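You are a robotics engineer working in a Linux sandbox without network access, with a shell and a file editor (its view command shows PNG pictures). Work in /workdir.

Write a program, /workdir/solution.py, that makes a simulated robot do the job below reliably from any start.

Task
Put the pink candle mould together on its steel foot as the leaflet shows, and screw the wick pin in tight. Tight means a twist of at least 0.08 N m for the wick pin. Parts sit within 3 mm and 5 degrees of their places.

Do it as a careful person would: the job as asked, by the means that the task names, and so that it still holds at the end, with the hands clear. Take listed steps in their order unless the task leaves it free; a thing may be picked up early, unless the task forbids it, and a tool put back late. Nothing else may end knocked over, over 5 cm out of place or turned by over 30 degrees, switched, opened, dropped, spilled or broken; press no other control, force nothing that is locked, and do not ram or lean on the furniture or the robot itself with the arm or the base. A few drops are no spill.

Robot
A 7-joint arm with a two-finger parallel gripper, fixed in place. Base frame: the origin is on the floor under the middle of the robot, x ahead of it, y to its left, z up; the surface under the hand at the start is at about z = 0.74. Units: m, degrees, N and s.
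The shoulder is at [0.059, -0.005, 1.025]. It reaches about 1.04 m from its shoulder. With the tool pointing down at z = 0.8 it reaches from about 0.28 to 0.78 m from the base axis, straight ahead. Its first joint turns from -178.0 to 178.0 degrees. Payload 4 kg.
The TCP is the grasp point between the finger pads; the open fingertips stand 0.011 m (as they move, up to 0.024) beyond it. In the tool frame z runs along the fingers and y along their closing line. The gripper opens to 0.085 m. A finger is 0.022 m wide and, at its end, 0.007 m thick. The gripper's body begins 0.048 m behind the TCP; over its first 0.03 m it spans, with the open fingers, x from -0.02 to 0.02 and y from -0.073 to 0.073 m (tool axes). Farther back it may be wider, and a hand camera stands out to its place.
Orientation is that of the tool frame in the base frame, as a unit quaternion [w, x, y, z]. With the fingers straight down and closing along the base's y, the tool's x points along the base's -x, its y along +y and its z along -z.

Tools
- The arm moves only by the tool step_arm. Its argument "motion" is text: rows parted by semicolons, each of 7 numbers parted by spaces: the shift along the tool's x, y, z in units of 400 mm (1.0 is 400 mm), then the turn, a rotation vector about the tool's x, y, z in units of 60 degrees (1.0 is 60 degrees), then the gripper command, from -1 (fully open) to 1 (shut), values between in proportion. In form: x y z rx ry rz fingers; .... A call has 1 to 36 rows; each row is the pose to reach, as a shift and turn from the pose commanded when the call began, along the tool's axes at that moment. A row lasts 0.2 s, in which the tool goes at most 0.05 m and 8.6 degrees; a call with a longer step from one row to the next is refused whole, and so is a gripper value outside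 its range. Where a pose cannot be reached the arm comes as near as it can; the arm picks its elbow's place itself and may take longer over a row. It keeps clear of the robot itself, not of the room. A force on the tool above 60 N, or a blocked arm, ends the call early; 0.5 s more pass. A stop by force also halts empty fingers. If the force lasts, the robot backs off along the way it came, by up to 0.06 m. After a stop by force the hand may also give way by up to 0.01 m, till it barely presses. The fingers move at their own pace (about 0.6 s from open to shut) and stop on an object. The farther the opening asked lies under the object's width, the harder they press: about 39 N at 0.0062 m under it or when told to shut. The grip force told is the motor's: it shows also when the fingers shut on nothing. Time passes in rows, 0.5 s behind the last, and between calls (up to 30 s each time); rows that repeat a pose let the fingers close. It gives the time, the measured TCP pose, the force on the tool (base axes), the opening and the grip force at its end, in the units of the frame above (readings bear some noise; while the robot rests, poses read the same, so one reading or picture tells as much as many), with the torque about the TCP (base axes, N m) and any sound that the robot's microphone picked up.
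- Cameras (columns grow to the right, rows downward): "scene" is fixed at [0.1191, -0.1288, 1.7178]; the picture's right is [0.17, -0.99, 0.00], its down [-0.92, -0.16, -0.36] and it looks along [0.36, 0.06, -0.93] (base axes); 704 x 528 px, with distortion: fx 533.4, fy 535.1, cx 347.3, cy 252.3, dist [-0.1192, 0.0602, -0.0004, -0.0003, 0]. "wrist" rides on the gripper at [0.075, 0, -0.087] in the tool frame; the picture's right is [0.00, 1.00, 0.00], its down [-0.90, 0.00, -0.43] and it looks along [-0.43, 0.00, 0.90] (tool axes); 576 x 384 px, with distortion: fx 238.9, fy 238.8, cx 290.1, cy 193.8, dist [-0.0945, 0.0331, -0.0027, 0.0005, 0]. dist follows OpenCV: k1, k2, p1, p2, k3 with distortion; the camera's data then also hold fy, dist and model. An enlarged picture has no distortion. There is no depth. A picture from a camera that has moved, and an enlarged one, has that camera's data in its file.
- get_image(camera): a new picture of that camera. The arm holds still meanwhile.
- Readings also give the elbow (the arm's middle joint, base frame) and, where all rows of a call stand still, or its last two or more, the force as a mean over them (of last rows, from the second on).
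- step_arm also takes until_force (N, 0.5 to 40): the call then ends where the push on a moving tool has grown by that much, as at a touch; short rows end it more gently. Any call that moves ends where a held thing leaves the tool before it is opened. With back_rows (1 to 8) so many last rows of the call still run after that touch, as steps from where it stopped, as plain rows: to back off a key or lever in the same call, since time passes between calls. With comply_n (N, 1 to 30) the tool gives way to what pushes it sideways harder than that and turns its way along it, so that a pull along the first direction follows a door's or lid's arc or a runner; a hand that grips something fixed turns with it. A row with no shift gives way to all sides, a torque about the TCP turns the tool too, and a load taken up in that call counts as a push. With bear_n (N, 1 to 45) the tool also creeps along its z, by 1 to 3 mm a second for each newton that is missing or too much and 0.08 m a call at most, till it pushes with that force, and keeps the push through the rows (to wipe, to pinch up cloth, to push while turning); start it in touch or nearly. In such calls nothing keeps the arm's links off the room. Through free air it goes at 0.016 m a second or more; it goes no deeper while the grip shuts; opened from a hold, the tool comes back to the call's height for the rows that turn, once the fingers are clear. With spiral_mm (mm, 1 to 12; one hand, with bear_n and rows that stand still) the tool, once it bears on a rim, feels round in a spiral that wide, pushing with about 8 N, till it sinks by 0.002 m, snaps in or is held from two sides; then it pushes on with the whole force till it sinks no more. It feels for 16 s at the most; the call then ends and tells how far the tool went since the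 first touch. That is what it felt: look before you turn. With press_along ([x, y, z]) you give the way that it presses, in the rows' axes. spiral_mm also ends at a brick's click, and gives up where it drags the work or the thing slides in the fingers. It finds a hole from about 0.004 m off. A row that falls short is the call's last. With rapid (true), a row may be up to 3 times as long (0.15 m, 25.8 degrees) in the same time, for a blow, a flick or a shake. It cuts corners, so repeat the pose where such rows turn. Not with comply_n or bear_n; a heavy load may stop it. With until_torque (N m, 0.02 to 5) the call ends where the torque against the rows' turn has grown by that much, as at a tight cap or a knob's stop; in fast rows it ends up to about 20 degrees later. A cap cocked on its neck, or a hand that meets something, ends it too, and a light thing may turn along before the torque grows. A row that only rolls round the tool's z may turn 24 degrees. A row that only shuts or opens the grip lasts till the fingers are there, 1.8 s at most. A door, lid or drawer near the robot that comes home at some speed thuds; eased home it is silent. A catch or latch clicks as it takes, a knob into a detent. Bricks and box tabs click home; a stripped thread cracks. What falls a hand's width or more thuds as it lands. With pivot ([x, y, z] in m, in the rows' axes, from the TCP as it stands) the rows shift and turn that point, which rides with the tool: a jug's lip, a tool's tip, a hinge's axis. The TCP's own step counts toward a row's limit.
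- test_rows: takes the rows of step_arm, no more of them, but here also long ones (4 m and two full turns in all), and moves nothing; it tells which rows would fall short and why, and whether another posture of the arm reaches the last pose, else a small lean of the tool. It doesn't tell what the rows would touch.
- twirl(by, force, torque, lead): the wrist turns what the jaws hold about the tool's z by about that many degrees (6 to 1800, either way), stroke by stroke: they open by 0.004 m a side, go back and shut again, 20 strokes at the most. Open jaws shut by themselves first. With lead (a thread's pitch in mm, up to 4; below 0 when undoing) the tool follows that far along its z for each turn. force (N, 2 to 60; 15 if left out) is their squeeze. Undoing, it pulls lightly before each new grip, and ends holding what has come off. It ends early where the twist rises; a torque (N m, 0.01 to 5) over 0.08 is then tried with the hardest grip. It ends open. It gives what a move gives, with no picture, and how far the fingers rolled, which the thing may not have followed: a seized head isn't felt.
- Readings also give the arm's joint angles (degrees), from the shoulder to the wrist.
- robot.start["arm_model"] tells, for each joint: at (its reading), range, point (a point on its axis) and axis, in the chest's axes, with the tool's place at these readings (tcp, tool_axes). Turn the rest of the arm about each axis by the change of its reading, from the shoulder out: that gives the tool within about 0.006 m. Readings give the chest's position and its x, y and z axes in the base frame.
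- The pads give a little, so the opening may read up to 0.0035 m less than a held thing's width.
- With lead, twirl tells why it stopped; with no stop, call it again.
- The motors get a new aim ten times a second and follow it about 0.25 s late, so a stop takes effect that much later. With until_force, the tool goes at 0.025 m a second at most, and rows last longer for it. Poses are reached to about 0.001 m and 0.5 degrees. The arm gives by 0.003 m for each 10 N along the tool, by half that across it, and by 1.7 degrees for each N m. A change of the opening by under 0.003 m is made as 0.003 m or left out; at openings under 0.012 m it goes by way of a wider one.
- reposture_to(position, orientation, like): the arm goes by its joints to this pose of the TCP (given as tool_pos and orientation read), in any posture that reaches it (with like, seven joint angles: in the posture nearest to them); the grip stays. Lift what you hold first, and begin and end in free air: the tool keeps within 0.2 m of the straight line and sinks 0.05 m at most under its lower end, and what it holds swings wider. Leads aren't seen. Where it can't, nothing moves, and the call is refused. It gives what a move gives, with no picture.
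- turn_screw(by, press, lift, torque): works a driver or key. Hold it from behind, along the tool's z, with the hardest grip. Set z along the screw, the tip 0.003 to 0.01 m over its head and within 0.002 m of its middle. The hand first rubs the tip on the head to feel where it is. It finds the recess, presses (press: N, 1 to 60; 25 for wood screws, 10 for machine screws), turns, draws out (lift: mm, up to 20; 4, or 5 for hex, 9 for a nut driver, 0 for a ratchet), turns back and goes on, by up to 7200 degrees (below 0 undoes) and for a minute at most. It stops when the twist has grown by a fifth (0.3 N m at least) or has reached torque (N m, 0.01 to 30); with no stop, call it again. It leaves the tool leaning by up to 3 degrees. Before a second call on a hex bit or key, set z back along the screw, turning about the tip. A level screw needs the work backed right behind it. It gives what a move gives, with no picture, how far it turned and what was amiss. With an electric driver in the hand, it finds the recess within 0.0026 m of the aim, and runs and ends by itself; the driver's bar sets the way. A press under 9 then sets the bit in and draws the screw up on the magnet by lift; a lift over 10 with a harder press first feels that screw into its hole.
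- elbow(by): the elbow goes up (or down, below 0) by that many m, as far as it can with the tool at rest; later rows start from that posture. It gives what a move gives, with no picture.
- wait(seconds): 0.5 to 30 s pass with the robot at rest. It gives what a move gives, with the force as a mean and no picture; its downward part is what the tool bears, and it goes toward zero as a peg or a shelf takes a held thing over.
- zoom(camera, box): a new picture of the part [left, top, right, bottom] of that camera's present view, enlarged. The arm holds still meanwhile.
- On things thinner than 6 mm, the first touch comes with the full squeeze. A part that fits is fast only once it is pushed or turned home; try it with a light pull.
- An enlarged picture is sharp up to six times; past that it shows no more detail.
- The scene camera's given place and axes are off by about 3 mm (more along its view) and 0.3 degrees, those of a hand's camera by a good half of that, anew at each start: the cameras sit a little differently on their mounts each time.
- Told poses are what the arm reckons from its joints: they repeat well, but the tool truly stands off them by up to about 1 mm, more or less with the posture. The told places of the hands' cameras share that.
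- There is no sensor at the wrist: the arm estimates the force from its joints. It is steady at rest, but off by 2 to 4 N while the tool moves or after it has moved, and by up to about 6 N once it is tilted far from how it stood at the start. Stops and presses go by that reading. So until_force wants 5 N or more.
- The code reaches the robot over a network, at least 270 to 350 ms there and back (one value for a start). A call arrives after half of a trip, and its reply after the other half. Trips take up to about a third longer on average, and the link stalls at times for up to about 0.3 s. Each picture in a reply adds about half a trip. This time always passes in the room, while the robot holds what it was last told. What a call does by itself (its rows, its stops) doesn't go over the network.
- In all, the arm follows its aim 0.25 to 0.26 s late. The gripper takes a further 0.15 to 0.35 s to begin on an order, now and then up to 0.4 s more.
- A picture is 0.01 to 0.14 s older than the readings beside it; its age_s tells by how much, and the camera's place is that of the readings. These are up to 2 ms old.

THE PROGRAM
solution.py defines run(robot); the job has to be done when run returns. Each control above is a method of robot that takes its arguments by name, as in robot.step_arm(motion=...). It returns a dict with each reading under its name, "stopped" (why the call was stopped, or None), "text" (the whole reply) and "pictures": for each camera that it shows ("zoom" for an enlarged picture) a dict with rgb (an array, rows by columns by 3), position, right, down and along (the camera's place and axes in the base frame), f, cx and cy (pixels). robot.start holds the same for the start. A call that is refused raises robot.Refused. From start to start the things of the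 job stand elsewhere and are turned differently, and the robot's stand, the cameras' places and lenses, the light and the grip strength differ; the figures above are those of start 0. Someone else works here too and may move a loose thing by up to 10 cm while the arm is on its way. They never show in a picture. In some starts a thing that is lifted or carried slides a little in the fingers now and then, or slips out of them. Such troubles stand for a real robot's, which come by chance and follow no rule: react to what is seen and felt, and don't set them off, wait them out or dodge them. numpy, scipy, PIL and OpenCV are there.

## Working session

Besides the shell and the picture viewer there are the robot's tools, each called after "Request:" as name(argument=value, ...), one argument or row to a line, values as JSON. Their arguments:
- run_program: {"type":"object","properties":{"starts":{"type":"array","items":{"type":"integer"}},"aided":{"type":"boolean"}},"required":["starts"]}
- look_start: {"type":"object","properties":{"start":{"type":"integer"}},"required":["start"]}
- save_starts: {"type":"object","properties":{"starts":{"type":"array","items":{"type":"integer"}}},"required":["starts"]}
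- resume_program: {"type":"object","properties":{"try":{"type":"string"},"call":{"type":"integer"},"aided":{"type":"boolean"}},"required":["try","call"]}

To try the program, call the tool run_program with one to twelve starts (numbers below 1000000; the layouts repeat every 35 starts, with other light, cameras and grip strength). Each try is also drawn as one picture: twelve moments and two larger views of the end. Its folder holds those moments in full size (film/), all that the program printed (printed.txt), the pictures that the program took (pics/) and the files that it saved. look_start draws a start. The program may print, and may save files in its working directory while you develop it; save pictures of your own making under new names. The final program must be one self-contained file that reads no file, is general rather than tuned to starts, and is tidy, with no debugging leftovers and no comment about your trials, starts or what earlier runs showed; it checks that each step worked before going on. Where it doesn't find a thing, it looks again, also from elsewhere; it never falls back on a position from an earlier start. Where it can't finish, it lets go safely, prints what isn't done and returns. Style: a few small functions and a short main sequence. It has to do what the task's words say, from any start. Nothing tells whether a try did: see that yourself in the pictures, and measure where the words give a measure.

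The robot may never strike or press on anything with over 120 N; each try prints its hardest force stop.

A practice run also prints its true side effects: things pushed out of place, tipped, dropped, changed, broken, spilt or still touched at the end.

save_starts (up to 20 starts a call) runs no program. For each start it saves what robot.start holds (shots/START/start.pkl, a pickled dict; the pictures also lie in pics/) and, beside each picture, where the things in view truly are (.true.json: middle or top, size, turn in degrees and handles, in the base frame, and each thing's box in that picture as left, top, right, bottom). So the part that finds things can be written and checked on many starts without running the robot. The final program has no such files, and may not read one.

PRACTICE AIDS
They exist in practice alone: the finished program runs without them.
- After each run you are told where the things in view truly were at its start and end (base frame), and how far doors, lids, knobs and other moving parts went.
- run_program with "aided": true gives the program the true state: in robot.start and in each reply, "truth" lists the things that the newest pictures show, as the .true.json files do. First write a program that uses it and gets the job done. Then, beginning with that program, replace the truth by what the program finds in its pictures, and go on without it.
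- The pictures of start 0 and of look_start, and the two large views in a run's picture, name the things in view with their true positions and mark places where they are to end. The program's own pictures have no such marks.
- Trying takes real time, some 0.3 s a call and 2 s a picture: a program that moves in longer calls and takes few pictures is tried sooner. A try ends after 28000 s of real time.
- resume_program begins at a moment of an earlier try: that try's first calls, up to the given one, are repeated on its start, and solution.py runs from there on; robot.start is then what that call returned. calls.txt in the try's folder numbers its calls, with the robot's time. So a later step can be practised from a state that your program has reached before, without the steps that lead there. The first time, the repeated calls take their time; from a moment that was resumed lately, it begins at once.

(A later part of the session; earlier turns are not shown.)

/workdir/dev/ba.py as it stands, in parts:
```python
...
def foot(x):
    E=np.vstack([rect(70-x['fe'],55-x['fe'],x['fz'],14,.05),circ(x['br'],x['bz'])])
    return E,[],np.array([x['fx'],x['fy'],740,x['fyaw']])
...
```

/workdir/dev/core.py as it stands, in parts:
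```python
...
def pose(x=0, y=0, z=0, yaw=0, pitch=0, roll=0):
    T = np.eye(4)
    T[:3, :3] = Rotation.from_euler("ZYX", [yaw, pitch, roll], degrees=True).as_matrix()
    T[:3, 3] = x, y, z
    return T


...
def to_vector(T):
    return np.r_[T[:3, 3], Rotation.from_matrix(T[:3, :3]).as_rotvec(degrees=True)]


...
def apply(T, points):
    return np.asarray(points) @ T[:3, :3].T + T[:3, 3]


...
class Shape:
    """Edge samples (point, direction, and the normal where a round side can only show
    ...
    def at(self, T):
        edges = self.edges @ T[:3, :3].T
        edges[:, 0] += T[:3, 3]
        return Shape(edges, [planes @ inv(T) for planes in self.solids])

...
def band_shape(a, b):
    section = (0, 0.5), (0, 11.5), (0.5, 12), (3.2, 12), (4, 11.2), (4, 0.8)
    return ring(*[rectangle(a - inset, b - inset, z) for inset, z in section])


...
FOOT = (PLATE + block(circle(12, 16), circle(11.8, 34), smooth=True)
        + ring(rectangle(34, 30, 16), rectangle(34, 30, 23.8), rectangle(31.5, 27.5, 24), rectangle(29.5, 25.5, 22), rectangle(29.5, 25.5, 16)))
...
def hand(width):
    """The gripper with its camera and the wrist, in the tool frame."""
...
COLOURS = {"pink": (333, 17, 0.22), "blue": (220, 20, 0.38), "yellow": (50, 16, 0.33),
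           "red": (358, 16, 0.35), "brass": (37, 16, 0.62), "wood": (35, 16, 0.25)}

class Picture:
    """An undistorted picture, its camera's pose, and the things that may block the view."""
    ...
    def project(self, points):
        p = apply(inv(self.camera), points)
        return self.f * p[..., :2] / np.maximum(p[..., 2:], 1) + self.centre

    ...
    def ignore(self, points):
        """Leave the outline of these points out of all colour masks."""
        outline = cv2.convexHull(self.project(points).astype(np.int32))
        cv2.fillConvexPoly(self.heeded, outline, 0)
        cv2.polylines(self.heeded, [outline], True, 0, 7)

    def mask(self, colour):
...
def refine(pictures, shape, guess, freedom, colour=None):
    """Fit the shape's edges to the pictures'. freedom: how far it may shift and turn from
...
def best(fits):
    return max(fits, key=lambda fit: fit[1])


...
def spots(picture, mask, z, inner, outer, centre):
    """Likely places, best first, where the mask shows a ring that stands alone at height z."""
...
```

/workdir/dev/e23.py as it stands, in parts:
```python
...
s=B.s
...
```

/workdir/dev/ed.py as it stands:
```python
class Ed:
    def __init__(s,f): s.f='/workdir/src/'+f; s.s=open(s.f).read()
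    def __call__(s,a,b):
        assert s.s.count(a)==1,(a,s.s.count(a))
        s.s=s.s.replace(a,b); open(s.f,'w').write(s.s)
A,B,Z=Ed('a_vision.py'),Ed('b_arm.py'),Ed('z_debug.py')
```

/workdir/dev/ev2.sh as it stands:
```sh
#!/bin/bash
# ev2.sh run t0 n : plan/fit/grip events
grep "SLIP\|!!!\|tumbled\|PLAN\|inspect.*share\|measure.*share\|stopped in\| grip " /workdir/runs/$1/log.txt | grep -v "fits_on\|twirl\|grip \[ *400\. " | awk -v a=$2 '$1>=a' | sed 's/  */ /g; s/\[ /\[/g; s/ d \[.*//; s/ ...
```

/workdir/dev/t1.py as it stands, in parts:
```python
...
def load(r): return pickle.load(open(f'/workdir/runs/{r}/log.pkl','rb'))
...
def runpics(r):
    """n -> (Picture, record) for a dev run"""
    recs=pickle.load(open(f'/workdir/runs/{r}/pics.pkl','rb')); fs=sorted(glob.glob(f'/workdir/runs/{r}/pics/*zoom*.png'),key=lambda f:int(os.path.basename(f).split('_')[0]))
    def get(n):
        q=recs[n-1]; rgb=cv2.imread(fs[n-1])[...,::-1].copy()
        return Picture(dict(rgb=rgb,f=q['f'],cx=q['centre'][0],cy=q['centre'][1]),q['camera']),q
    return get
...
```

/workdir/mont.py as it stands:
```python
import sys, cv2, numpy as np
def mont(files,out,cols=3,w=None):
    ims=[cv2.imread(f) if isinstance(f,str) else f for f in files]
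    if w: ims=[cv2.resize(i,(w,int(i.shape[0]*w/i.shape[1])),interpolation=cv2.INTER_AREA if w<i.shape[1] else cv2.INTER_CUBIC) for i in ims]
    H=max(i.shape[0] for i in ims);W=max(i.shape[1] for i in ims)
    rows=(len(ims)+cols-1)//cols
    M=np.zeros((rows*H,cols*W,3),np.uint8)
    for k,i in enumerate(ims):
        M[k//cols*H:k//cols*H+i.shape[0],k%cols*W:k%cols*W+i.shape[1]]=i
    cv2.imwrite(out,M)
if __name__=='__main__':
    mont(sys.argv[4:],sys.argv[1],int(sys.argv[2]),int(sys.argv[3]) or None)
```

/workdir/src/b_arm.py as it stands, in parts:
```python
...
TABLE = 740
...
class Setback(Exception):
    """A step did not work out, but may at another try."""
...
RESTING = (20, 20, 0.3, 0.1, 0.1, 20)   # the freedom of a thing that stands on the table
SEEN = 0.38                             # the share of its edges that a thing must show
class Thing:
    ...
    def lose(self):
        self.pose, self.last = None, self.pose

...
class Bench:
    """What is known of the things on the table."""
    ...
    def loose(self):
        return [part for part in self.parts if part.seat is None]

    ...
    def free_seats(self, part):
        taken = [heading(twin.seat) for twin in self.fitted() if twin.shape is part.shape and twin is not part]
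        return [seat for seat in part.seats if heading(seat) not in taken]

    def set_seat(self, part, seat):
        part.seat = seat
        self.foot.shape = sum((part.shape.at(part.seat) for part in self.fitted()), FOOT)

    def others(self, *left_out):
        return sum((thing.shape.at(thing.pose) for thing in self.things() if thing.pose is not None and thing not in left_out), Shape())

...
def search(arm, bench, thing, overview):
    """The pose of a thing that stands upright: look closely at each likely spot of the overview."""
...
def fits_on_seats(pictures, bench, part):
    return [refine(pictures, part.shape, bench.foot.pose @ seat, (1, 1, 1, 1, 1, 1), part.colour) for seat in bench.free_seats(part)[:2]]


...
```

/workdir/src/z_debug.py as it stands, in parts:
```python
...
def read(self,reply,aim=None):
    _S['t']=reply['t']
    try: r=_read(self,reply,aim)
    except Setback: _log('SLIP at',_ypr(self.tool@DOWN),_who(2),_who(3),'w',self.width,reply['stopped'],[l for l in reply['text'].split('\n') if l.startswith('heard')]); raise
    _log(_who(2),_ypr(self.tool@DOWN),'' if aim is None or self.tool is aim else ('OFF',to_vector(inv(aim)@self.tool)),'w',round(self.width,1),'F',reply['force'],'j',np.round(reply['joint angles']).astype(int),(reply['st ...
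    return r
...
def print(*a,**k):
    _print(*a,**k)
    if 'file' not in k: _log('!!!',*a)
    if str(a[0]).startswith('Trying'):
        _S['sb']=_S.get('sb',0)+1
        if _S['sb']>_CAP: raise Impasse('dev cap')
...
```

Request:
run_program(
  starts=[88,89,105,106,107],
)

```text
start 88: the program ran to its end; ended at 1336 s after 358 calls; force stops 0; side effects: none; picture: runs/037_start88/film.png
truly, at the start (base frame, m): pink mould half middle [0.561, -0.33, 0.786], turned 78.0 degrees; pink mould half middle [0.472, -0.321, 0.786], turned -37.0 degrees; blue mould band middle [0.543, -0.048, 0.746], turned 150.0 degrees; yellow mould band middle [0.713, -0.184, 0.746], turned -97.0 degrees; red mould band middle [0.649, -0.043, 0.746], turned -35.0 degrees; mould funnel middle [0.499, -0.419, 0.754], turned -165.0 degrees; wick pin middle [0.589, 0.081, 0.82], turned 27.0 degrees; pin stand middle [0.588, 0.083, 0.767], turned -63.0 degrees
truly, at the end (base frame, m): pink mould half middle [0.608, -0.17, 0.802], turned 90.0 degrees; pink mould half middle [0.608, -0.199, 0.802], turned -90.0 degrees; blue mould band middle [0.607, -0.185, 0.792], turned 90.0 degrees; yellow mould band middle [0.607, -0.185, 0.812], turned -91.0 degrees; red mould band middle [0.608, -0.185, 0.832], turned -90.0 degrees; mould funnel middle [0.607, -0.185, 0.854], turned -90.0 degrees; wick pin middle [0.608, -0.185, 0.828], turned -3.0 degrees; steel mould foot middle [0.608, -0.185, 0.757], turned -90.0 degrees; leaflet middle [0.863, -0.142, 0.873], turned -91.0 degrees; pin stand middle [0.588, 0.083, 0.767], turned -63.0 degrees; clear ribboned lid middle [0.66, -0.512, 0.767], turned 1.0 degrees; orange hexagon wax melt middle [0.503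, -0.55, 0.751], turned -73.0 degrees
Trying again: the mould half slipped out of the fingers.
Trying again: the yellow band is not where it was.
The mould is together and the wick pin is tight.

start 89: the program ran to its end; ended at 1058 s after 294 calls; force stops 0; side effects: none; picture: runs/037_start89/film.png
truly, at the start (base frame, m): pink mould half middle [0.596, -0.162, 0.786], turned 156.0 degrees; pink mould half middle [0.814, 0.113, 0.786], turned 169.0 degrees; blue mould band middle [0.566, 0.029, 0.746], turned -111.0 degrees; yellow mould band middle [0.767, -0.287, 0.746], turned 76.0 degrees; red mould band middle [0.606, 0.156, 0.746], turned 2.0 degrees; mould funnel middle [0.627, -0.27, 0.754], turned 89.0 degrees; wick pin middle [0.721, 0.08, 0.82], turned -18.0 degrees; steel mould foot middle [0.708, -0.085, 0.757], turned -90.0 degrees; pin stand middle [0.721, 0.082, 0.767], turned -108.0 degrees
truly, at the end (base frame, m): pink mould half middle [0.708, -0.07, 0.802], turned 90.0 degrees; pink mould half middle [0.708, -0.099, 0.802], turned -90.0 degrees; blue mould band middle [0.708, -0.085, 0.792], turned -90.0 degrees; yellow mould band middle [0.708, -0.084, 0.812], turned 90.0 degrees; red mould band middle [0.708, -0.084, 0.832], turned -90.0 degrees; mould funnel middle [0.708, -0.085, 0.854], turned 89.0 degrees; wick pin middle [0.708, -0.085, 0.828], turned -27.0 degrees; steel mould foot middle [0.708, -0.085, 0.757], turned -90.0 degrees; pin stand middle [0.721, 0.083, 0.767], turned -108.0 degrees; leaflet middle [0.977, -0.095, 0.873], turned -89.0 degrees; clear ribboned lid middle [0.76, -0.412, 0.767], turned 1.0 degrees; orange hexagon wax melt middle [0.603, -0.45, 0.751], turned -73.0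 degrees
Trying again: the mould half slipped out of the fingers.
The mould is together and the wick pin is tight.

start 105: the program ran to its end; ended at 1225 s after 343 calls; force stops 0; side effects: none; picture: runs/037_start105/film.png
truly, at the start (base frame, m): pink mould half middle [0.4, -0.163, 0.786], turned 120.0 degrees; pink mould half middle [0.482, 0.026, 0.786], turned 70.0 degrees; blue mould band middle [0.587, 0.006, 0.746], turned 82.0 degrees; yellow mould band middle [0.425, -0.062, 0.746], turned 59.0 degrees; red mould band middle [0.415, -0.31, 0.746], turned 11.0 degrees; mould funnel middle [0.514, -0.301, 0.754], turned -43.0 degrees; wick pin middle [0.57, 0.128, 0.82], turned 14.0 degrees; orange hexagon wax melt middle [0.453, -0.5, 0.751], turned -73.0 degrees; clear ribboned lid middle [0.61, -0.462, 0.767], turned 1.0 degrees; purple triangle wax melt middle [0.486, -0.568, 0.751], turned -50.0 degrees; steel mould foot middle [0.558, -0.135, 0.757], turned -90.0 degrees; yellow star wax melt middle [0.49, -0.641, 0.751], turned -112.0 degrees
truly, at the end (base frame, m): pink mould half middle [0.558, -0.15, 0.802], turned -90.0 degrees; pink mould half middle [0.558, -0.121, 0.802], turned 90.0 degrees; blue mould band middle [0.559, -0.135, 0.792], turned 90.0 degrees; yellow mould band middle [0.559, -0.136, 0.812], turned 90.0 degrees; red mould band middle [0.558, -0.135, 0.832], turned 90.0 degrees; mould funnel middle [0.558, -0.135, 0.854], turned -90.0 degrees; wick pin middle [0.558, -0.135, 0.828], turned -28.0 degrees; steel mould foot middle [0.558, -0.135, 0.757], turned -90.0 degrees; leaflet middle [0.793, -0.055, 0.873], turned -95.0 degrees; pin stand middle [0.569, 0.129, 0.767], turned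 -76.0 degrees; clear ribboned lid middle [0.61, -0.462, 0.767], turned 1.0 degrees; orange hexagon wax melt middle [0.453, -0.5, 0.751], turned -73.0 degrees
Trying again: the mould half slipped out of the fingers.
Trying again: the funnel slipped out of the fingers.
The mould is together and the wick pin is tight.

start 106: the program ran to its end; ended at 829 s after 216 calls; force stops 0; side effects: none; picture: runs/037_start106/film.png
truly, at the start (base frame, m): pink mould half middle [0.585, -0.308, 0.786], turned 160.0 degrees; pink mould half middle [0.643, 0.171, 0.786], turned -151.0 degrees; blue mould band middle [0.63, 0.044, 0.746], turned -180.0 degrees; yellow mould band middle [0.684, -0.065, 0.746], turned 166.0 degrees; red mould band middle [0.596, -0.063, 0.746], turned 53.0 degrees; mould funnel middle [0.727, -0.368, 0.754], turned 35.0 degrees; wick pin middle [0.733, 0.031, 0.82], turned 17.0 degrees; pin stand middle [0.732, 0.032, 0.767], turned -73.0 degrees
truly, at the end (base frame, m): pink mould half middle [0.708, -0.17, 0.802], turned 90.0 degrees; pink mould half middle [0.708, -0.199, 0.802], turned -90.0 degrees; blue mould band middle [0.708, -0.185, 0.792], turned 90.0 degrees; yellow mould band middle [0.708, -0.185, 0.812], turned -90.0 degrees; red mould band middle [0.708, -0.184, 0.832], turned 90.0 degrees; mould funnel middle [0.708, -0.185, 0.854], turned 90.0 degrees; wick pin middle [0.708, -0.185, 0.828], turned -2.0 degrees; steel mould foot middle [0.708, -0.185, 0.757], turned -90.0 degrees; leaflet middle [0.97, -0.159, 0.873], turned -88.0 degrees; pin stand middle [0.732, 0.032, 0.767], turned -73.0 degrees; clear ribboned lid middle [0.76, -0.512, 0.767], turned 1.0 degrees; orange hexagon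 wax melt middle [0.603, -0.55, 0.751], turned -73.0 degrees
Trying again: the mould half slipped out of the fingers.
The mould is together and the wick pin is tight.

start 107: the program ran to its end; ended at 1383 s after 319 calls; force stops 0; side effects: none; picture: runs/037_start107/film.png
truly, at the start (base frame, m): pink mould half middle [0.597, -0.36, 0.786], turned -169.0 degrees; pink mould half middle [0.672, 0.006, 0.786], turned -86.0 degrees; blue mould band middle [0.48, -0.05, 0.746], turned 75.0 degrees; yellow mould band middle [0.684, -0.325, 0.746], turned 134.0 degrees; red mould band middle [0.476, -0.174, 0.746], turned -133.0 degrees; mould funnel middle [0.453, -0.295, 0.754], turned 126.0 degrees; wick pin middle [0.564, 0.056, 0.82], turned -27.0 degrees; pin stand middle [0.565, 0.058, 0.767], turned -117.0 degrees
truly, at the end (base frame, m): pink mould half middle [0.609, -0.2, 0.802], turned -90.0 degrees; pink mould half middle [0.609, -0.171, 0.802], turned 90.0 degrees; blue mould band middle [0.609, -0.185, 0.792], turned 90.0 degrees; yellow mould band middle [0.609, -0.185, 0.812], turned 90.0 degrees; red mould band middle [0.609, -0.186, 0.832], turned 90.0 degrees; mould funnel middle [0.609, -0.185, 0.854], turned 90.0 degrees; wick pin middle [0.608, -0.185, 0.828], turned -58.0 degrees; steel mould foot middle [0.608, -0.185, 0.757], turned -90.0 degrees; leaflet middle [0.875, -0.195, 0.873], turned -90.0 degrees; pin stand middle [0.565, 0.058, 0.767], turned -117.0 degrees; clear ribboned lid middle [0.66, -0.512, 0.767], turned 1.0 degrees; orange hexagon wax melt middle [0.503, -0.55, 0.751], turned -73.0 degrees
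Trying again: the mould half slipped out of the fingers.
Trying again: the red band is not where it was.
Trying again: the red band is not where it was.
The mould is together and the wick pin is tight.
```

```bash
cd /workdir && dev/ev2.sh 037_start107 0 200 | grep -n "red\|!!!\|PLAN" | cut -c1-130; echo; dev/ev2.sh 037_start88 0 200 | grep "yellow\|!!!" | cut -c1-130
```

```text
1: 29 PLAN mould half at [615 -359 740 -168 0 0 ] grasp [12 0 94 0 0 0 ] 35 lean 0 0 seat 3.8s
8: 79 PLAN mould half at [673 18 740 -86 0 0] grasp [12 0 94 0 0 0 ] 35 lean 0 0 seat 3.8s
13: 109 !!! the mould half slipped out of the fingers.
18: 288 PLAN mould half at [611 -175 760 91 -16 -6] grasp [23 0 32 0 30 0 ] 50 lean 15 30 ('table' ([557 -48 739  -30  0  0 ])) 4.
23: 374 PLAN mould half at [559 -48 740 -30 0 0 ] grasp [12 0 94 0 0 0 ] 35 lean 0 0 seat 5.2s
30: 422 PLAN blue band at [482 -52 740 74 0 0 ] grasp [0 0 20 -90 0 0 ] 62 lean 0 0 seat 6.0s
37: 477 PLAN yellow band at [688 -327 740 134 0 0 ] grasp [0 0 23 180 0 0 ] 49 lean 0 0 seat 5.1s
44: 530 PLAN red band at [479 -176 740 47 0 0 ] grasp [0 0 23 -90 0 0 ] 52 lean 0 0 seat 5.1s
45: 545 locate v051 inspect 264 red share 0.04 [478 -159 740 51 0 0 ]
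46: 545 !!! the red band is not where it was.
47: 561  v053 find 264 red share 0.21 [496 -140 737 -153 -66 30]
48: 600  v056 find 264 red share 0.41 [507 -113 747 58 0 0]
49: 640  v059 find 264 red share 0.45 [609 -188 828 -89 20 0]
50: 680  v062 find 264 red share 0.16 [614 -201 789 90 15 0]
51: 719  v065 find 264 red share 0.22 [608 -181 771 -83 0 25]
52: 759  v068 find 264 red share 0.34 [633 -184 794 89 3 92]
53: 790 PLAN red band at [609 -186 822 -89 20 0] grasp [-3 0 26 0 -10 0 ] 44 lean 10 10 seat 5.0s
54: 803 locate v071 inspect 264 red share 0.29 [607 -185 820 -89 19 0]
55: 803 !!! the red band is not where it was.
56: 821  v073 find 264 red share 0.38 [609 -188 823 90 19 3]
57: 861  v076 find 264 red share 0.19 [606 -198 772 -174 -20 18 ]
58: 901  v079 find 264 red share 0.30 [605 -179 773 -90 -14 25]
59: 940  v082 find 264 red share 0.36 [642 -188 755 -88 -19 86]
60: 980  v085 find 264 red share 0.54 [506 -114 745 -121 0 0]
61:1021 PLAN red band at [506 -114 740 -121 0 0 ] grasp [0 0 24 180 0 0 ] 44 lean 0 0 seat 5.4s
62:1037 locate v088 inspect 264 red share 0.88 [506 -113 740 -121 0 0 ]
64:1050 locate v089 measure 264 red share 0.80 [609 -185 885 -89 0 -179]
65:1054 locate v090 measure 264 red share 0.80 [609 -187 877 -90 0 -179]
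67:1062 locate v091 inspect 264 red share 0.63 [609 -187 826 90 1 0 ]
68:1077 PLAN funnel at [456 -297 740 126 0 0 ] grasp [0 0 32 -135 0 0 ] 54 lean 0 0 seat 5.8s
82:1130 PLAN wick pin at [567 56 749 63 0 0 ] grasp [0 0 145 -60 0 0] 25 lean 0 0 seat 13.1s
89:1380 !!! The mould is together and the wick pin is tight.

 93 !!! the mould half slipped out of the fingers.
 818 PLAN yellow band at [711 -186 740 83 0 0 ] grasp [0 0 22 -90 0 0] 57 lean 0 0 seat 5.8s
 835 locate v068 inspect 292 yellow share 0.00 [724 -176 740 83 0 0 ]
 835 !!! the yellow band is not where it was.
 855  v070 find 292 yellow share 0.08 [725 -226 750 -89 6 0]
 894  v073 find 292 yellow share 0.57 [725 -284 744 -89 0 0]
 929 PLAN yellow band at [725 -284 740 -89 0 0 ] grasp [0 -1 22 90 -5 0 ] 57 lean 5 5 seat 5.3s
 946 locate v076 inspect 292 yellow share 0.87 [726 -283 740 -89 0 0 ]
 958 locate v077 measure 292 yellow share 0.77 [605 -185 885 0 -4 179]
 962 locate v078 measure 292 yellow share 0.72 [604 -185 874 0 -5 -179]
 973 locate v079 inspect 292 yellow share 0.71 [606 -185 806 -90 0 0]
1333 !!! The mould is together and the wick pin is tight.
```

```bash
cd /workdir/runs/037_start107 && python3 -c "
import cv2,numpy as np
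ims=[cv2.imread(f'v{n:03d}.jpg') for n in (56,57,58,59,60,61)]
ims=[cv2.resize(i,(420,int(420*i.shape[0]/i.shape[1]))) for i in ims]
h=max(i.shape[0] for i in ims); ims=[np.pad(i,((0,h-i.shape[0]),(0,0),(0,0))) for i in ims]
cv2.imwrite('/workdir/dev/m.png',np.vstack([np.hstack(ims[:3]),np.hstack(ims[3:])]))"
```

```text
(no output)
```

View /workdir/dev/m.png

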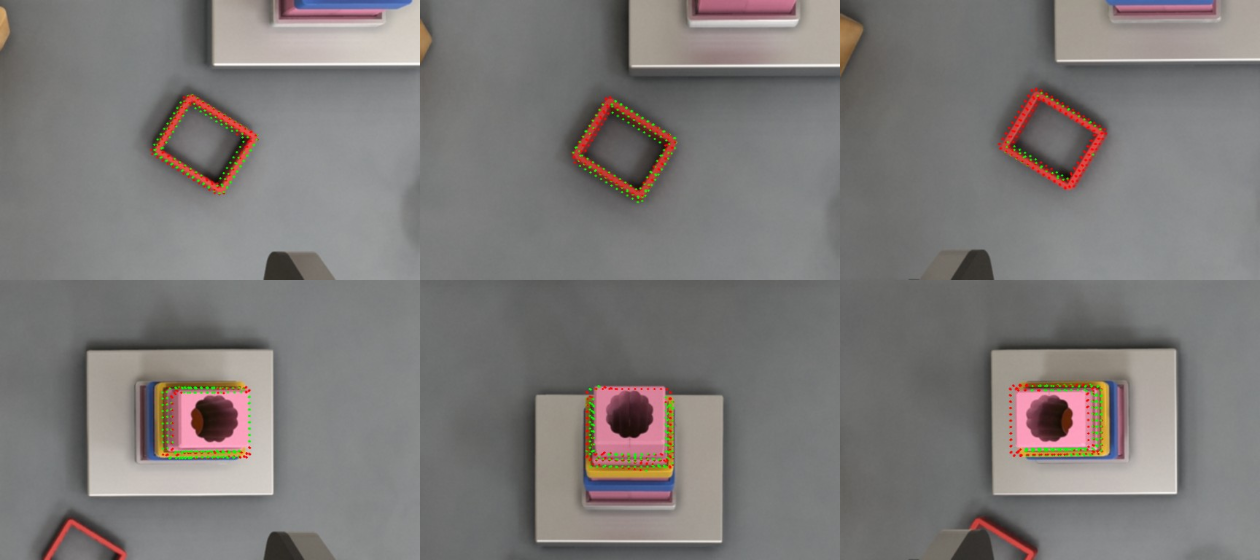

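```bash
cd /workdir && cat dev/t1.py | head -40; ls shots | wc -l; ls runs/037_start107/pics | head -5; ls runs/037_start107/pics | wc -l
```

```text
import sys,pickle,time; sys.path[:0]=['/workdir','/workdir/src']
from a_vision import *
from mont import mont
np.set_printoptions(precision=2,suppress=True,linewidth=160)
def camof(p,d=(0,0,0,0,0,0)):
    C=pose(*np.array(p['position'])*1000); C[:3,:3]=Rotation.from_matrix(np.array([p['right'],p['down'],p['along']]).T).as_matrix(); return C@from_vector(np.array(d,float))
def draw(pic,shape,T,s=2,im=None):
    if im is None: im=cv2.resize((pic.image[...,::-1]**2*255).astype(np.uint8),None,fx=s,fy=s,interpolation=cv2.INTER_CUBIC)
    P,u,n=pic.edges_of(shape,T)
    if len(P):
      e=pic.nearest_edges(u,n,max(1.5,.5*pic.scale(T[:3,3])))
      for a,o in zip(u,e): cv2.circle(im,tuple(np.round(((a+.5)*s-.5)*8).astype(int)),int(5*s),(0,255,0) if abs(o)<1 else (0,0,255),-1,cv2.LINE_AA,3)
    return im
def load(r): return pickle.load(open(f'/workdir/runs/{r}/log.pkl','rb'))
def yawof(T): return np.degrees(np.arctan2(T[1,0],T[0,0]))
MOUNT=pose(75,0,-87.7)@pose(pitch=-25.5)@pose(yaw=90)
import glob,json,os
def runpics(r):
    """n -> (Picture, record) for a dev run"""
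    recs=pickle.load(open(f'/workdir/runs/{r}/pics.pkl','rb')); fs=sorted(glob.glob(f'/workdir/runs/{r}/pics/*zoom*.png'),key=lambda f:int(os.path.basename(f).split('_')[0]))
    def get(n):
        q=recs[n-1]; rgb=cv2.imread(fs[n-1])[...,::-1].copy()
        return Picture(dict(rgb=rgb,f=q['f'],cx=q['centre'][0],cy=q['centre'][1]),q['camera']),q
    return get
def ypr(T): return np.r_[T[:3,3],Rotation.from_matrix(T[:3,:3]).as_euler('ZYX',degrees=True)]
def drops(name):
    for s in (0,2,6,10,12,14,15,16):
        d=pickle.load(open(f'/workdir/runs/015_start{s}/drops.pkl','rb')); g=runpics(f'015_start{s}')
        for t in d['things']:
            if name in t['name']: yield s,t,g,d
101
000_scene.json
000_scene.png
000_wrist.json
000_wrist.png
001_zoom.json
206
```

```bash
cd /workdir/dev && cat > c1.py <<'EOF'
from t1 import *
import re
# for the dev runs: hue/sat on the pink mould (picture at yellow's inspect on the mould) and on the red band (inspect on table)
for r in sorted(glob.glob('/workdir/runs/03[0-7]_start*')):
    if not os.path.exists(r+'/log.txt') or not os.path.exists(r+'/pics.pkl'): continue
    L=open(r+'/log.txt').read()
    red=re.findall(r'locate v(\d+) inspect 264 red share 0\.[6-9]',L); yel=re.findall(r'locate v(\d+) inspect 292 yellow share 0\.[6-9]',L)
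    if not red or len(yel)<2: continue
    g=runpics(os.path.basename(r))
    out=[]
    for n,kind in ((int(red[0]),'red'),(int(yel[-1]),'pink')):
        p,q=g(n); h,s,v=cv2.split(p.hsv); hh=(h+180)%360-180
        st={t[0]:t for t in q['state']}
        T=st['red band'][1] if kind=='red' else st['foot'][1]
        pts=apply(T,band_shape(26,22).points) if kind=='red' else apply(T,[(x,y,z) for x in(-17,17) for y in(-21,21) for z in (80,108)])
        m=np.zeros(h.shape,np.uint8); cv2.fillConvexPoly(m,cv2.convexHull(p.project(pts).astype(np.int32)),1)
        sel=(m>0)&(abs(hh+15)<35)&(s>0.22)&(v>0.08)
        if sel.sum()<50: out.append('-'); continue
        out.append(f"{kind} h {np.percentile(hh[sel],[5,50,95]).round()} s {np.percentile(s[sel],[5,50,95]).round(2)} inred {p.mask('red')[sel].mean():.2f}")
    print(os.path.basename(r)[:12],*out)
EOF
python3 c1.py | sed 's/  */ /g' | head -60
```

```text
031_start48 red h [-2. 1. 2.] s [0.3 0.65 0.78] inred 0.93 pink h [-25. -23. 2.] s [0.34 0.37 0.55] inred 0.21
031_start49 red h [1. 2. 6.] s [0.34 0.69 0.75] inred 0.94 pink h [-18. -11. 19.] s [0.35 0.4 0.9 ] inred 0.77
031_start50 red h [ 2. 3. 15.] s [0.27 0.64 0.79] inred 0.88 pink h [-16. -11. -5.] s [0.37 0.44 0.61] inred 0.99
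031_start51 red h [-3. 0. 2.] s [0.32 0.6 0.73] inred 0.94 pink h [-25. -22. 13.] s [0.34 0.37 0.57] inred 0.23
031_start52 red h [-1. 1. 3.] s [0.37 0.69 0.75] inred 0.95 pink h [-23. -16. -7.] s [0.34 0.42 0.64] inred 0.68
031_start53 red h [-1. 1. 2.] s [0.33 0.65 0.74] inred 0.94 pink h [-28. -17. -1.] s [0.29 0.39 0.56] inred 0.58
031_start71 red h [-3. -0. 1.] s [0.39 0.64 0.73] inred 0.96 pink h [-30. -21. -4.] s [0.31 0.37 0.55] inred 0.22
032_start54 red h [1. 2. 9.] s [0.29 0.59 0.73] inred 0.91 pink h [-17. -12. 19.] s [0.37 0.4 0.83] inred 0.90
033_start70 red h [-0. 1. 3.] s [0.35 0.69 0.75] inred 0.95 pink h [-20. -14. 2.] s [0.36 0.41 0.58] inred 0.69
033_start73 red h [-1. 1. 4.] s [0.34 0.65 0.76] inred 0.94 pink h [-24. -18. 1.] s [0.33 0.39 0.58] inred 0.49
033_start74 red h [0. 1. 4.] s [0.33 0.64 0.76] inred 0.94 pink h [-25. -16. -3.] s [0.29 0.4 0.6 ] inred 0.64
033_start75 red h [0. 1. 3.] s [0.32 0.63 0.75] inred 0.94 pink h [-23. -16. -1.] s [0.31 0.39 0.56] inred 0.66
033_start76 red h [-4. -0. 2.] s [0.3 0.62 0.73] inred 0.92 pink h [-27. -18. -4.] s [0.33 0.42 0.59] inred 0.51
033_start77 red h [ 2. 2. 11.] s [0.27 0.67 0.79] inred 0.91 pink h [-18. -13. 2.] s [0.35 0.41 0.59] inred 0.81
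033_start78 red h [-0. 1. 3.] s [0.33 0.62 0.74] inred 0.94 pink h [-23. -20. 7.] s [0.34 0.37 0.56] inred 0.26
034_start79 red h [0. 2. 3.] s [0.32 0.65 0.77] inred 0.94 pink h [-18. -12. 19.] s [0.38 0.41 0.81] inred 0.79
034_start80 red h [-2. 0. 2.] s [0.36 0.61 0.71] inred 0.95 pink h [-28. -20. -4.] s [0.31 0.38 0.55] inred 0.26
034_start81 red h [-0. 1. 4.] s [0.32 0.63 0.75] inred 0.94 pink h [-26. -17. -0.] s [0.3 0.39 0.58] inred 0.58
034_start82 red h [1. 2. 6.] s [0.29 0.63 0.75] inred 0.92 pink h [-20. -17. 14.] s [0.35 0.39 0.6 ] inred 0.54
034_start83 red h [-0. 1. 4.] s [0.29 0.65 0.77] inred 0.92 pink h [-22. -15. 0.] s [0.32 0.4 0.57] inred 0.66
034_start84 red h [-0. 2. 4.] s [0.32 0.67 0.74] inred 0.94 pink h [-23. -20. 9.] s [0.35 0.38 0.58] inred 0.27
034_start85 red h [-2. 1. 2.] s [0.37 0.65 0.72] inred 0.96 pink h [-26. -18. -3.] s [0.32 0.4 0.56] inred 0.48
034_start86 red h [0. 2. 4.] s [0.31 0.62 0.78] inred 0.94 pink h [-21. -13. 0.] s [0.31 0.41 0.61] inred 0.71
037_start105 red h [-0. 1. 2.] s [0.38 0.67 0.73] inred 0.96 pink h [-22. -15. 2.] s [0.32 0.39 0.54] inred 0.67
037_start106 red h [1. 2. 9.] s [0.29 0.68 0.75] inred 0.92 pink h [-19. -13. 1.] s [0.33 0.41 0.59] inred 0.77
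037_start107 red h [1. 2. 6.] s [0.31 0.65 0.74] inred 0.93 pink h [-19. -17. 8.] s [0.37 0.4 0.6 ] inred 0.77
037_start88 red h [-3. 0. 3.] s [0.32 0.65 0.75] inred 0.93 pink h [-26. -17. 7.] s [0.32 0.39 0.58] inred 0.52
037_start89 red h [0. 2. 7.] s [0.3 0.6 0.8] inred 0.93 pink h [-19. -13. 19.] s [0.37 0.4 0.92] inred 0.63
```

```bash
cd /workdir && cat src/a_vision.py src/b_arm.py > dev/core.py && cd dev && cat > c2.py <<'EOF'
import re,glob,os,pickle,sys,cv2,numpy as np
import core; from core import *
from multiprocessing import Pool
np.set_printoptions(precision=2,suppress=True,linewidth=160)
def getter(r):
    recs=pickle.load(open(f'{r}/pics.pkl','rb')); fs=sorted(glob.glob(f'{r}/pics/*zoom*.png'),key=lambda f:int(os.path.basename(f).split('_')[0]))
    def get(n):
        q=recs[n-1]; rgb=cv2.imread(fs[n-1])[...,::-1].copy()
        return Picture(dict(rgb=rgb,f=q['f'],cx=q['centre'][0],cy=q['centre'][1]),q['camera']),q
    return get
RED=band_shape(26,22)
def P(l): 
    v=np.array(re.search(r'share \S+ \[([^\]]*)\]',l).group(1).split(),float); return pose(*v)
def one(r):
    if not os.path.exists(r+'/log.txt') or not os.path.exists(r+'/pics.pkl'): return
    L=open(r+'/log.txt').read().split('\n')
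    se=[l for l in L if re.search(r'locate v\d+ search 264 red share 0\.[4-9]',l)]; ins=[l for l in L if re.search(r'locate v\d+ inspect 264 red share 0\.[5-9]',l)]; yel=[l for l in L if re.search(r'locate v\d+ inspect 292 yellow share 0\.[6-9]',l)]
    if not se or len(ins)<2 or len(yel)<2: return
    g=getter(r); N=lambda l:int(re.search(r' v(\d+)',l).group(1)); res=[]
    for col in ((358,16,.35),(2,9,.45),(2,8,.5),(2,7,.55)):
        core.COLOURS['red']=col
        ov,q=g(2); T=P(se[0]); foot=g(N(se[0]))[1]['state'][0][1]
        sp=list(spots(ov,ov.mask('red'),TABLE+8,18,31,foot[:2,3])); rank=[i for i,s in enumerate(sp) if norm(s-T[:2,3])<12]
        a=refine([ov],RED,T,RESTING,'red')[1]
        b=refine([g(N(se[0]))[0]],RED,T,RESTING,'red')[1]
        c=refine([g(N(ins[0]))[0]],RED,P(ins[0]),RESTING,'red')[1]
        p,q=g(N(ins[-1])); B=Bench(); sh=FOOT
        for part,st in zip(B.parts,q['state'][3:]):
            if st[3] is not None and part.name!='red band': sh=sh+part.shape.at(st[3])
        p.blockers=sh.at(q['state'][0][1]); d=refine([p],RED,P(ins[-1]),(1,)*6,'red')[1]
        p,q=g(N(yel[-1])); p.blockers=sh.at(q['state'][0][1]); e=max(refine([p],RED,q['state'][0][1]@pose(z=z,pitch=t),(3,)*6,'red')[1] for z in (80,86,92,98) for t in(-15,0,15))
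        res.append([rank[0] if rank else 9,a,b,c,d,e])
    return res
if __name__=='__main__':
    R=np.array([x for x in Pool(8).map(one,sorted(glob.glob('/workdir/runs/0[23][0-9]_start*'))) if x])
    print(len(R)); print('rank overview search inspect onmould false')
    for k in range(4): print(k,'mean',R[:,k].mean(0),'min',R[:,k].min(0),'max',R[:,k].max(0))
EOF
nproc; OMP_NUM_THREADS=1 python3 c2.py
```

```text
2
51
rank overview search inspect onmould false
0 mean [0.02 0.73 0.66 0.87 0.68 0.36] min [0.   0.54 0.51 0.78 0.55 0.24] max [1.   0.87 0.77 0.91 0.77 0.48]
1 mean [0.   0.73 0.66 0.84 0.67 0.09] min [0.   0.54 0.51 0.75 0.54 0.01] max [0.   0.87 0.77 0.91 0.75 0.27]
2 mean [0.   0.73 0.66 0.81 0.65 0.03] min [0.   0.54 0.51 0.74 0.5  0.  ] max [0.   0.87 0.77 0.89 0.75 0.18]
3 mean [0.   0.73 0.65 0.78 0.62 0.01] min [0.   0.54 0.51 0.69 0.37 0.  ] max [0.   0.87 0.76 0.85 0.75 0.14]
```

```bash
cd /workdir && sed -i 's/"red": (358, 16, 0.35)/"red": (2, 9, 0.48)/' src/a_vision.py && cat src/a_vision.py src/b_arm.py > dev/core.py && cd dev && grep -h "locate_tumbled" ../runs/037_start107/log.txt | head -2 && cat > c3.py <<'EOF'
from c2 import *
def state_bench(q):
    B=Bench()
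    for t,st in zip([B.foot,B.stand,B.leaflet]+B.parts,q['state']): t.pose=st[1]
    for t,st in zip(B.parts,q['state'][3:]):
        if st[3] is not None: B.set_seat(t,st[3])
    return B
def one(r):
    if not os.path.exists(r+'/log.txt') or not os.path.exists(r+'/pics.pkl'): return []
    L=open(r+'/log.txt').read().split('\n'); g=getter(r); out=[]
    for i,l in enumerate(L):
        m=re.search(r'locate_tumbled v(\d+) find (\d+) (\w+) share (\S+)',l)
        if not m: continue
        n,npts,col,sh=int(m[1]),int(m[2]),m[3],float(m[4])
        if sh<0.15: continue
        T=P(l); ps=[g(n+k) for k in range(3)]; B=state_bench(ps[0][1]); part=[p for p in B.parts if p.colour==col and p.pose is None]
        if not part: continue
        part=part[0]; T=T@pose(*-part.centre); c=apply(T,part.centre)
        conf=None
        for l2 in L[i:]:
            m2=re.search(r'locate v\d+ inspect \d+ '+col+r' share (\S+)',l2)
            if m2 and float(m2[1])>0.55 and norm(apply(P(l2),part.centre)-c)<4 and abs(P(l2)[:3,2]@T[:3,2])>.985: conf=True; break
            if ' grip ' in l2 or 'pick' in l2: break
        pics=[]
        for p,q in ps:
            p.blockers=B.others()+Shape(solids=hand(round(q['width'])).at(q['tool']).solids[:7]); pics.append(p)
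            for tw in B.parts:
                if tw.shape is part.shape and tw.pose is not None: p.ignore(apply(tw.pose,tw.shape.points))
        joint=refine(pics,part.shape,T,(1,)*6,col)[1]
        each=np.mean([refine([p],part.shape,T,(1,1,1,.1,.1,.1),col)[1] for p in pics])
        out.append((col,bool(conf),sh,joint,each,os.path.basename(r),n))
    return out
if __name__=='__main__':
    R=sum(Pool(2).map(one,sorted(glob.glob('/workdir/runs/02[6-9]_start*')+glob.glob('/workdir/runs/03[0-9]_start*'))),[])
    pickle.dump(R,open('c3.pkl','wb'))
    for col in ('pink','blue','yellow','red','steel','black'):
        for conf in (True,False):
            a=sorted((round(x[3],2),round(x[4],2)) for x in R if x[0]==col and x[1]==conf)
            print(col,conf,len(a),' '.join(f'{int(100*j)}/{int(100*e)}' for j,e in (a[:12] if conf else a[-12:])))
EOF
OMP_NUM_THREADS=1 timeout 560 python3 c3.py
```

```text
 134.3    locate_tumbled v019 find 485 pink share 0.48 [ 606.6 -175.9  803.5   91.2  -16.4   -6.1] d [ -9.5   2.   -3.4 -80.3  61.2 -53.9]
 173.8    locate_tumbled v022 find 485 pink share 0.39 [ 611.6 -159.6  752.9   91.4  -18.7  174.4] d [-13.1 -12.4  -4.4  73.6 -51.4 -58.1]
pink True 50 47/54 50/55 53/59 53/77 55/61 56/59 56/65 56/60 56/79 57/72 57/81 59/63
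pink False 27 40/41 40/41 40/43 52/59 57/75 57/78 65/82 66/81 68/71 69/78 73/76 76/79
blue True 10 55/57 56/69 59/62 59/68 62/66 64/66 64/68 65/67 66/70 69/69
blue False 6 14/15 14/16 15/16 17/19 18/18 63/72
yellow True 13 51/57 52/59 53/57 54/55 55/59 56/56 56/59 56/64 60/62 60/72 65/69 68/70
yellow False 1 18/19
red True 12 42/66 47/56 53/60 54/64 55/56 56/62 56/59 56/59 59/65 62/68 63/63 67/73
red False 16 0/0 0/0 0/0 0/0 0/0 1/1 3/3 7/7 7/8 10/9 22/26 65/66
steel True 17 50/74 56/60 56/56 60/84 61/69 61/81 62/77 62/82 64/79 65/78 67/68 68/83
steel False 3 35/37 40/41 43/46
black True 5 53/55 55/57 56/56 68/67 69/68
black False 16 22/22 22/23 22/24 24/23 28/28 41/42 42/48 49/49 55/56 65/67 66/68 72/71
```

```bash
cd /workdir && cat > dev/e.py <<'EOF'
from ed import *
A('''    return refine(pictures, shape, best(fits)[0], free, colour)
''','''    found, _ = refine(pictures, shape, best(fits)[0], free, colour)
    leeway = (1, 1, 1, 0.1, 0.1, 0.1)   # the views disagree by about that much
    return found, np.mean([refine([picture], shape, found, leeway, colour)[1] for picture in pictures])
''')
B("if best(fits)[1] > 0.52:","if best(fits)[1] > 0.54:")
EOF
cd dev && python3 e.py && cd .. && cat src/a_vision.py src/b_arm.py > dev/core.py && cd dev && cat > c4.py <<'EOF'
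from c3 import *
# share of an absent part on its seat, in the picture taken when the part before it was inspected on the mould
def one(r):
    if not os.path.exists(r+'/log.txt') or not os.path.exists(r+'/pics.pkl'): return []
    L=open(r+'/log.txt').read().split('\n'); g=getter(r); out=[]; seen=set()
    for l in L:
        m=re.search(r'locate v(\d+) inspect \d+ (\w+) share (\S+)',l)
        if not m: continue
        p,q=g(int(m[1])); B=state_bench(q); T=P(l)
        if norm(T[:2,3]-B.foot.pose[:2,3])>3 or float(m[3])<.5 or len(B.loose())<2: continue
        part,nxt=B.loose()[:2]
        if part.colour!=m[2] or nxt.name in seen: continue
        seen.add(nxt.name)
        seat=min(B.free_seats(part),key=lambda s:norm(to_vector(inv(B.foot.pose@s)@T))); B.set_seat(part,seat)
        p.blockers=B.others(nxt)+Shape(solids=hand(round(q['width'])).at(q['tool']).solids[:7])
        out.append((nxt.name,max(s for _,s in fits_on_seats([p],B,nxt)),float(m[3]),part.name))
    return out
if __name__=='__main__':
    R=sum(Pool(2).map(one,sorted(glob.glob('/workdir/runs/03[0-9]_start*'))),[])
    for n in dict.fromkeys(x[0] for x in R):
        a=np.array([x[1] for x in R if x[0]==n]); print('absent',n,len(a),np.percentile(a,[0,50,90,100]))
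    for n in dict.fromkeys(x[3] for x in R):
        a=np.array([x[2] for x in R if x[3]==n]); print('present',n,len(a),np.percentile(a,[0,10,50,100]))
EOF
OMP_NUM_THREADS=1 timeout 560 python3 c4.py
```

```text
absent mould half 31 [0.08 0.22 0.34 0.4 ]
absent blue band 30 [0. 0. 0. 0.]
absent yellow band 29 [0. 0. 0. 0.]
absent red band 29 [0.   0.01 0.06 0.07]
absent funnel 29 [0.11 0.16 0.2  0.25]
absent wick pin 28 [0.02 0.05 0.07 0.21]
present mould half 61 [0.65 0.69 0.79 0.85]
present blue band 29 [0.52 0.57 0.66 0.75]
present yellow band 29 [0.59 0.62 0.71 0.8 ]
present red band 29 [0.57 0.62 0.68 0.76]
present funnel 28 [0.74 0.79 0.84 0.88]
```

```bash
cd /workdir && for c in pink blue yellow red steel black; do echo -n "$c: "; cat runs/02[6-9]_*/log.txt runs/03[0-9]_*/log.txt 2>/dev/null | grep "locate v[0-9]* inspect [0-9]* $c" | sed 's/.*share \([0-9.]*\).*/\1/' | sort -n | head -24 | tr '\n' ' '; echo; done; echo; for c in pink blue yellow red steel black; do echo -n "measure $c: "; cat runs/02[6-9]_*/log.txt runs/03[0-9]_*/log.txt 2>/dev/null | grep "locate v[0-9]* measure [0-9]* $c" | sed 's/.*share \([0-9.]*\).*/\1/' | sort -n | head -14 | tr '\n' ' '; echo; done;  echo -n "foot: "; cat runs/02[6-9]_*/log.txt runs/03[0-9]_*/log.txt 2>/dev/null | grep "sight_foot" | sed 's/.*share \([0-9.]*\).*/\1/' | sort -n | head -24 | tr '\n' ' '
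```

```text
pink: 0.54 0.60 0.65 0.65 0.66 0.66 0.67 0.68 0.69 0.69 0.69 0.70 0.71 0.72 0.72 0.73 0.73 0.73 0.73 0.73 0.73 0.73 0.74 0.74 
blue: 0.00 0.04 0.52 0.54 0.55 0.57 0.60 0.60 0.61 0.61 0.63 0.63 0.64 0.64 0.65 0.65 0.66 0.67 0.67 0.67 0.68 0.69 0.70 0.71 
yellow: 0.00 0.59 0.60 0.60 0.62 0.64 0.66 0.66 0.67 0.68 0.68 0.69 0.70 0.70 0.70 0.71 0.71 0.72 0.72 0.72 0.73 0.74 0.74 0.75 
red: 0.00 0.04 0.29 0.57 0.61 0.61 0.62 0.63 0.63 0.65 0.65 0.66 0.66 0.66 0.66 0.67 0.67 0.68 0.68 0.69 0.69 0.70 0.70 0.71 
steel: 0.00 0.59 0.72 0.72 0.74 0.77 0.77 0.77 0.79 0.80 0.80 0.82 0.83 0.83 0.83 0.83 0.83 0.84 0.84 0.84 0.84 0.84 0.84 0.84 
black: 0.13 0.15 0.48 0.49 0.50 0.51 0.51 0.51 0.51 0.51 0.52 0.53 0.53 0.54 0.54 0.54 0.54 0.54 0.54 0.55 0.55 0.55 0.55 0.55 

measure pink: 0.64 0.66 0.66 0.67 0.67 0.68 0.69 0.69 0.70 0.70 0.70 0.70 0.72 0.72 
measure blue: 0.67 0.69 0.70 0.70 0.71 0.72 0.72 0.72 0.73 0.73 0.73 0.73 0.73 0.73 
measure yellow: 0.66 0.68 0.68 0.68 0.69 0.70 0.70 0.70 0.70 0.71 0.71 0.71 0.72 0.72 
measure red: 0.71 0.71 0.73 0.74 0.74 0.75 0.76 0.76 0.76 0.76 0.76 0.77 0.77 0.77 
measure steel: 0.67 0.69 0.71 0.72 0.72 0.72 0.73 0.73 0.73 0.74 0.77 0.77 0.78 0.78 
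measure black: 0.61 0.61 0.62 0.62 0.63 0.63 0.63 0.63 0.64 0.64 0.65 0.65 0.65 0.65 
foot: 0.34 0.35 0.35 0.39 0.39 0.41 0.41 0.41 0.41 0.41 0.42 0.42 0.42 0.42 0.42 0.42 0.42 0.43 0.43 0.43 0.43 0.43 0.43 0.43 
```

```bash
cd /workdir && grep "sight_foot.*share 0\.\(3\|4[01]\)" runs/02[6-9]_*/log.txt runs/03[0-9]_*/log.txt | sed 's/  */ /g' | cut -c1-170
```

```text
runs/033_start72/log.txt: 560.8 locate v053 sight_foot 2826 share 0.41 [ 607.9 -184.9 740. 90.1 0. 0. ] d [ 0.3 -0.1 -0. 0. 0. -0.2]
runs/033_start75/log.txt: 48.7 locate v013 sight_foot 968 share 0.41 [658.3 -84. 740. 90.2 -0. -0. ] d [ 0.3 -0.3 -0. -0. -0. 0.2]
runs/033_start76/log.txt: 154.5 locate v022 sight_foot 1938 share 0.41 [608.7 -84.8 740. 89.5 0. 0. ] d [-0.2 -0.6 -0. 0. 0. -0.6]
runs/033_start76/log.txt: 349.8 locate v040 sight_foot 2826 share 0.34 [608.4 -85.1 740. 89.7 0. 0. ] d [ 0. -0. -0. 0. 0. -0.3]
runs/033_start76/log.txt: 358.7 locate v041 sight_foot 2826 share 0.35 [608.3 -85.4 740. 89.7 0. 0. ] d [-0.2 0.1 -0. 0. 0. -0. ]
runs/033_start78/log.txt: 551.1 locate v053 sight_foot 2826 share 0.39 [ 658.2 -134.6 740. 89.8 -0. 0. ] d [-0.1 -0.5 0. 0. -0. -0.4]
runs/034_start84/log.txt:1453.2 locate v122 sight_foot 3533 share 0.35 [ 606.4 -134.4 740. 90.1 0. -0. ] d [ 1.2 -1.2 -0. -0. 0. 0.2]
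runs/037_start106/log.txt: 460.7 locate v047 sight_foot 2270 share 0.41 [ 707.9 -183.7 739.9 90.1 -0. 0. ] d [ 0.2 0. -0.1 0. -0. 0. ]
runs/037_start106/log.txt: 499.8 locate v051 sight_foot 2562 share 0.39 [ 707.9 -183.7 739.9 90. 0. 0. ] d [ 0.3 -0. -0.1 0. 0. -0.2]
runs/037_start106/log.txt: 508.3 locate v052 sight_foot 2562 share 0.41 [ 707.9 -183.9 740. 90.1 -0. 0. ] d [-0.2 -0.1 -0. 0. -0. 0.1]grep: runs/02[6-9]_*/log.txt: No such file or directory
```

```bash
cd /workdir/runs && python3 -c "
import cv2,numpy as np
ims=[cv2.imread(f) for f in ('033_start76/v040.jpg','033_start75/v013.jpg','037_start106/v051.jpg')]
ims=[cv2.resize(i,(int(430*i.shape[1]/i.shape[0]),430),interpolation=cv2.INTER_AREA) for i in ims]
cv2.imwrite('/workdir/dev/m.png',np.hstack(ims))"
```

```text
(no output)
```

View /workdir/dev/m.png

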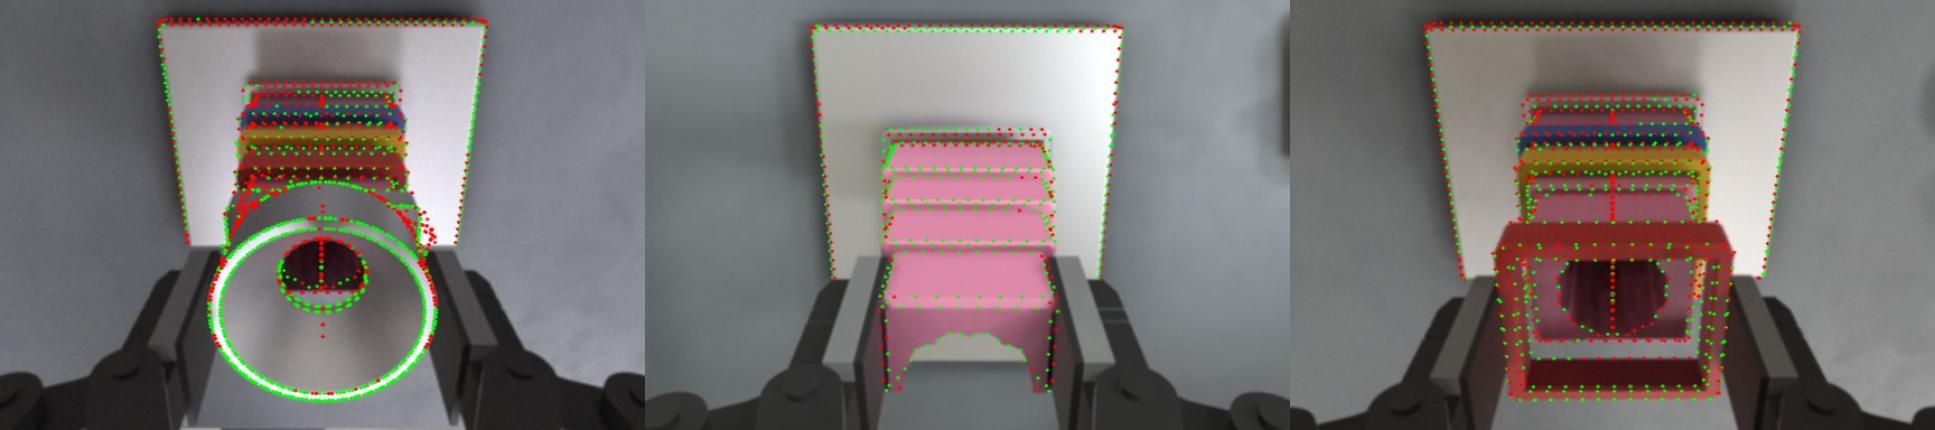

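```bash
cd /workdir && cat > dev/e.py <<'EOF'
from ed import *
B('''    if share < 0.3:
        raise Setback("the foot is not where it was")''','''    if share < 0.25:
        raise Setback("the foot is not where it was")''')
B('''    bite = 4                                    # how far a pinch reaches past its point
''','''    bite = 4                                    # how far a pinch reaches past its point
    proof = SEEN                                # the share of its edges that it must show from close by
''')
B('''    centre, size, overturn = np.array([12, 0, 42]), 40, 180
''','''    centre, size, overturn = np.array([12, 0, 42]), 40, 180
    proof = 0.46                                # it has some edges in common with the other half
''')
B('''    if share < SEEN:
        part.lose()''','''    if share < part.proof:
        part.lose()''')
EOF
cd dev && python3 e.py; cd ../runs; ls -d *start36; cd $(ls -d *start36 | tail -1); python3 -c "
import cv2,numpy as np,glob
fs=['pics/000_scene.png','pics/000_wrist.png','v002.jpg']
ims=[cv2.imread(f) for f in fs]
ims=[cv2.resize(i,(int(400*i.shape[1]/i.shape[0]),400),interpolation=cv2.INTER_AREA) for i in ims]
cv2.imwrite('/workdir/dev/m.png',np.hstack(ims))"; cat /workdir/dev/expo.py
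```

```text
022_start36
024_start36
027_start36
import cv2,numpy as np,glob,os
out=[]
for s in sorted(map(int,os.listdir('/workdir/shots'))):
    w=cv2.imread(glob.glob(f'/workdir/shots/{s}/pics/*wrist.png')[0]); c=cv2.imread(glob.glob(f'/workdir/shots/{s}/pics/*scene.png')[0])
    out.append(f'{s}:{int(np.median(w))}/{int(np.median(c))}')
print(' '.join(out))[ WARN:0@0.025] global loadsave.cpp:275 findDecoder imread_('v002.jpg'): can't open/read file: check file path/integrity
Traceback (most recent call last):
  File "<string>", line 5, in <module>
    ims=[cv2.resize(i,(int(400*i.shape[1]/i.shape[0]),400),interpolation=cv2.INTER_AREA) for i in ims]
                               ^^^^^^^
AttributeError: 'NoneType' object has no attribute 'shape'
```

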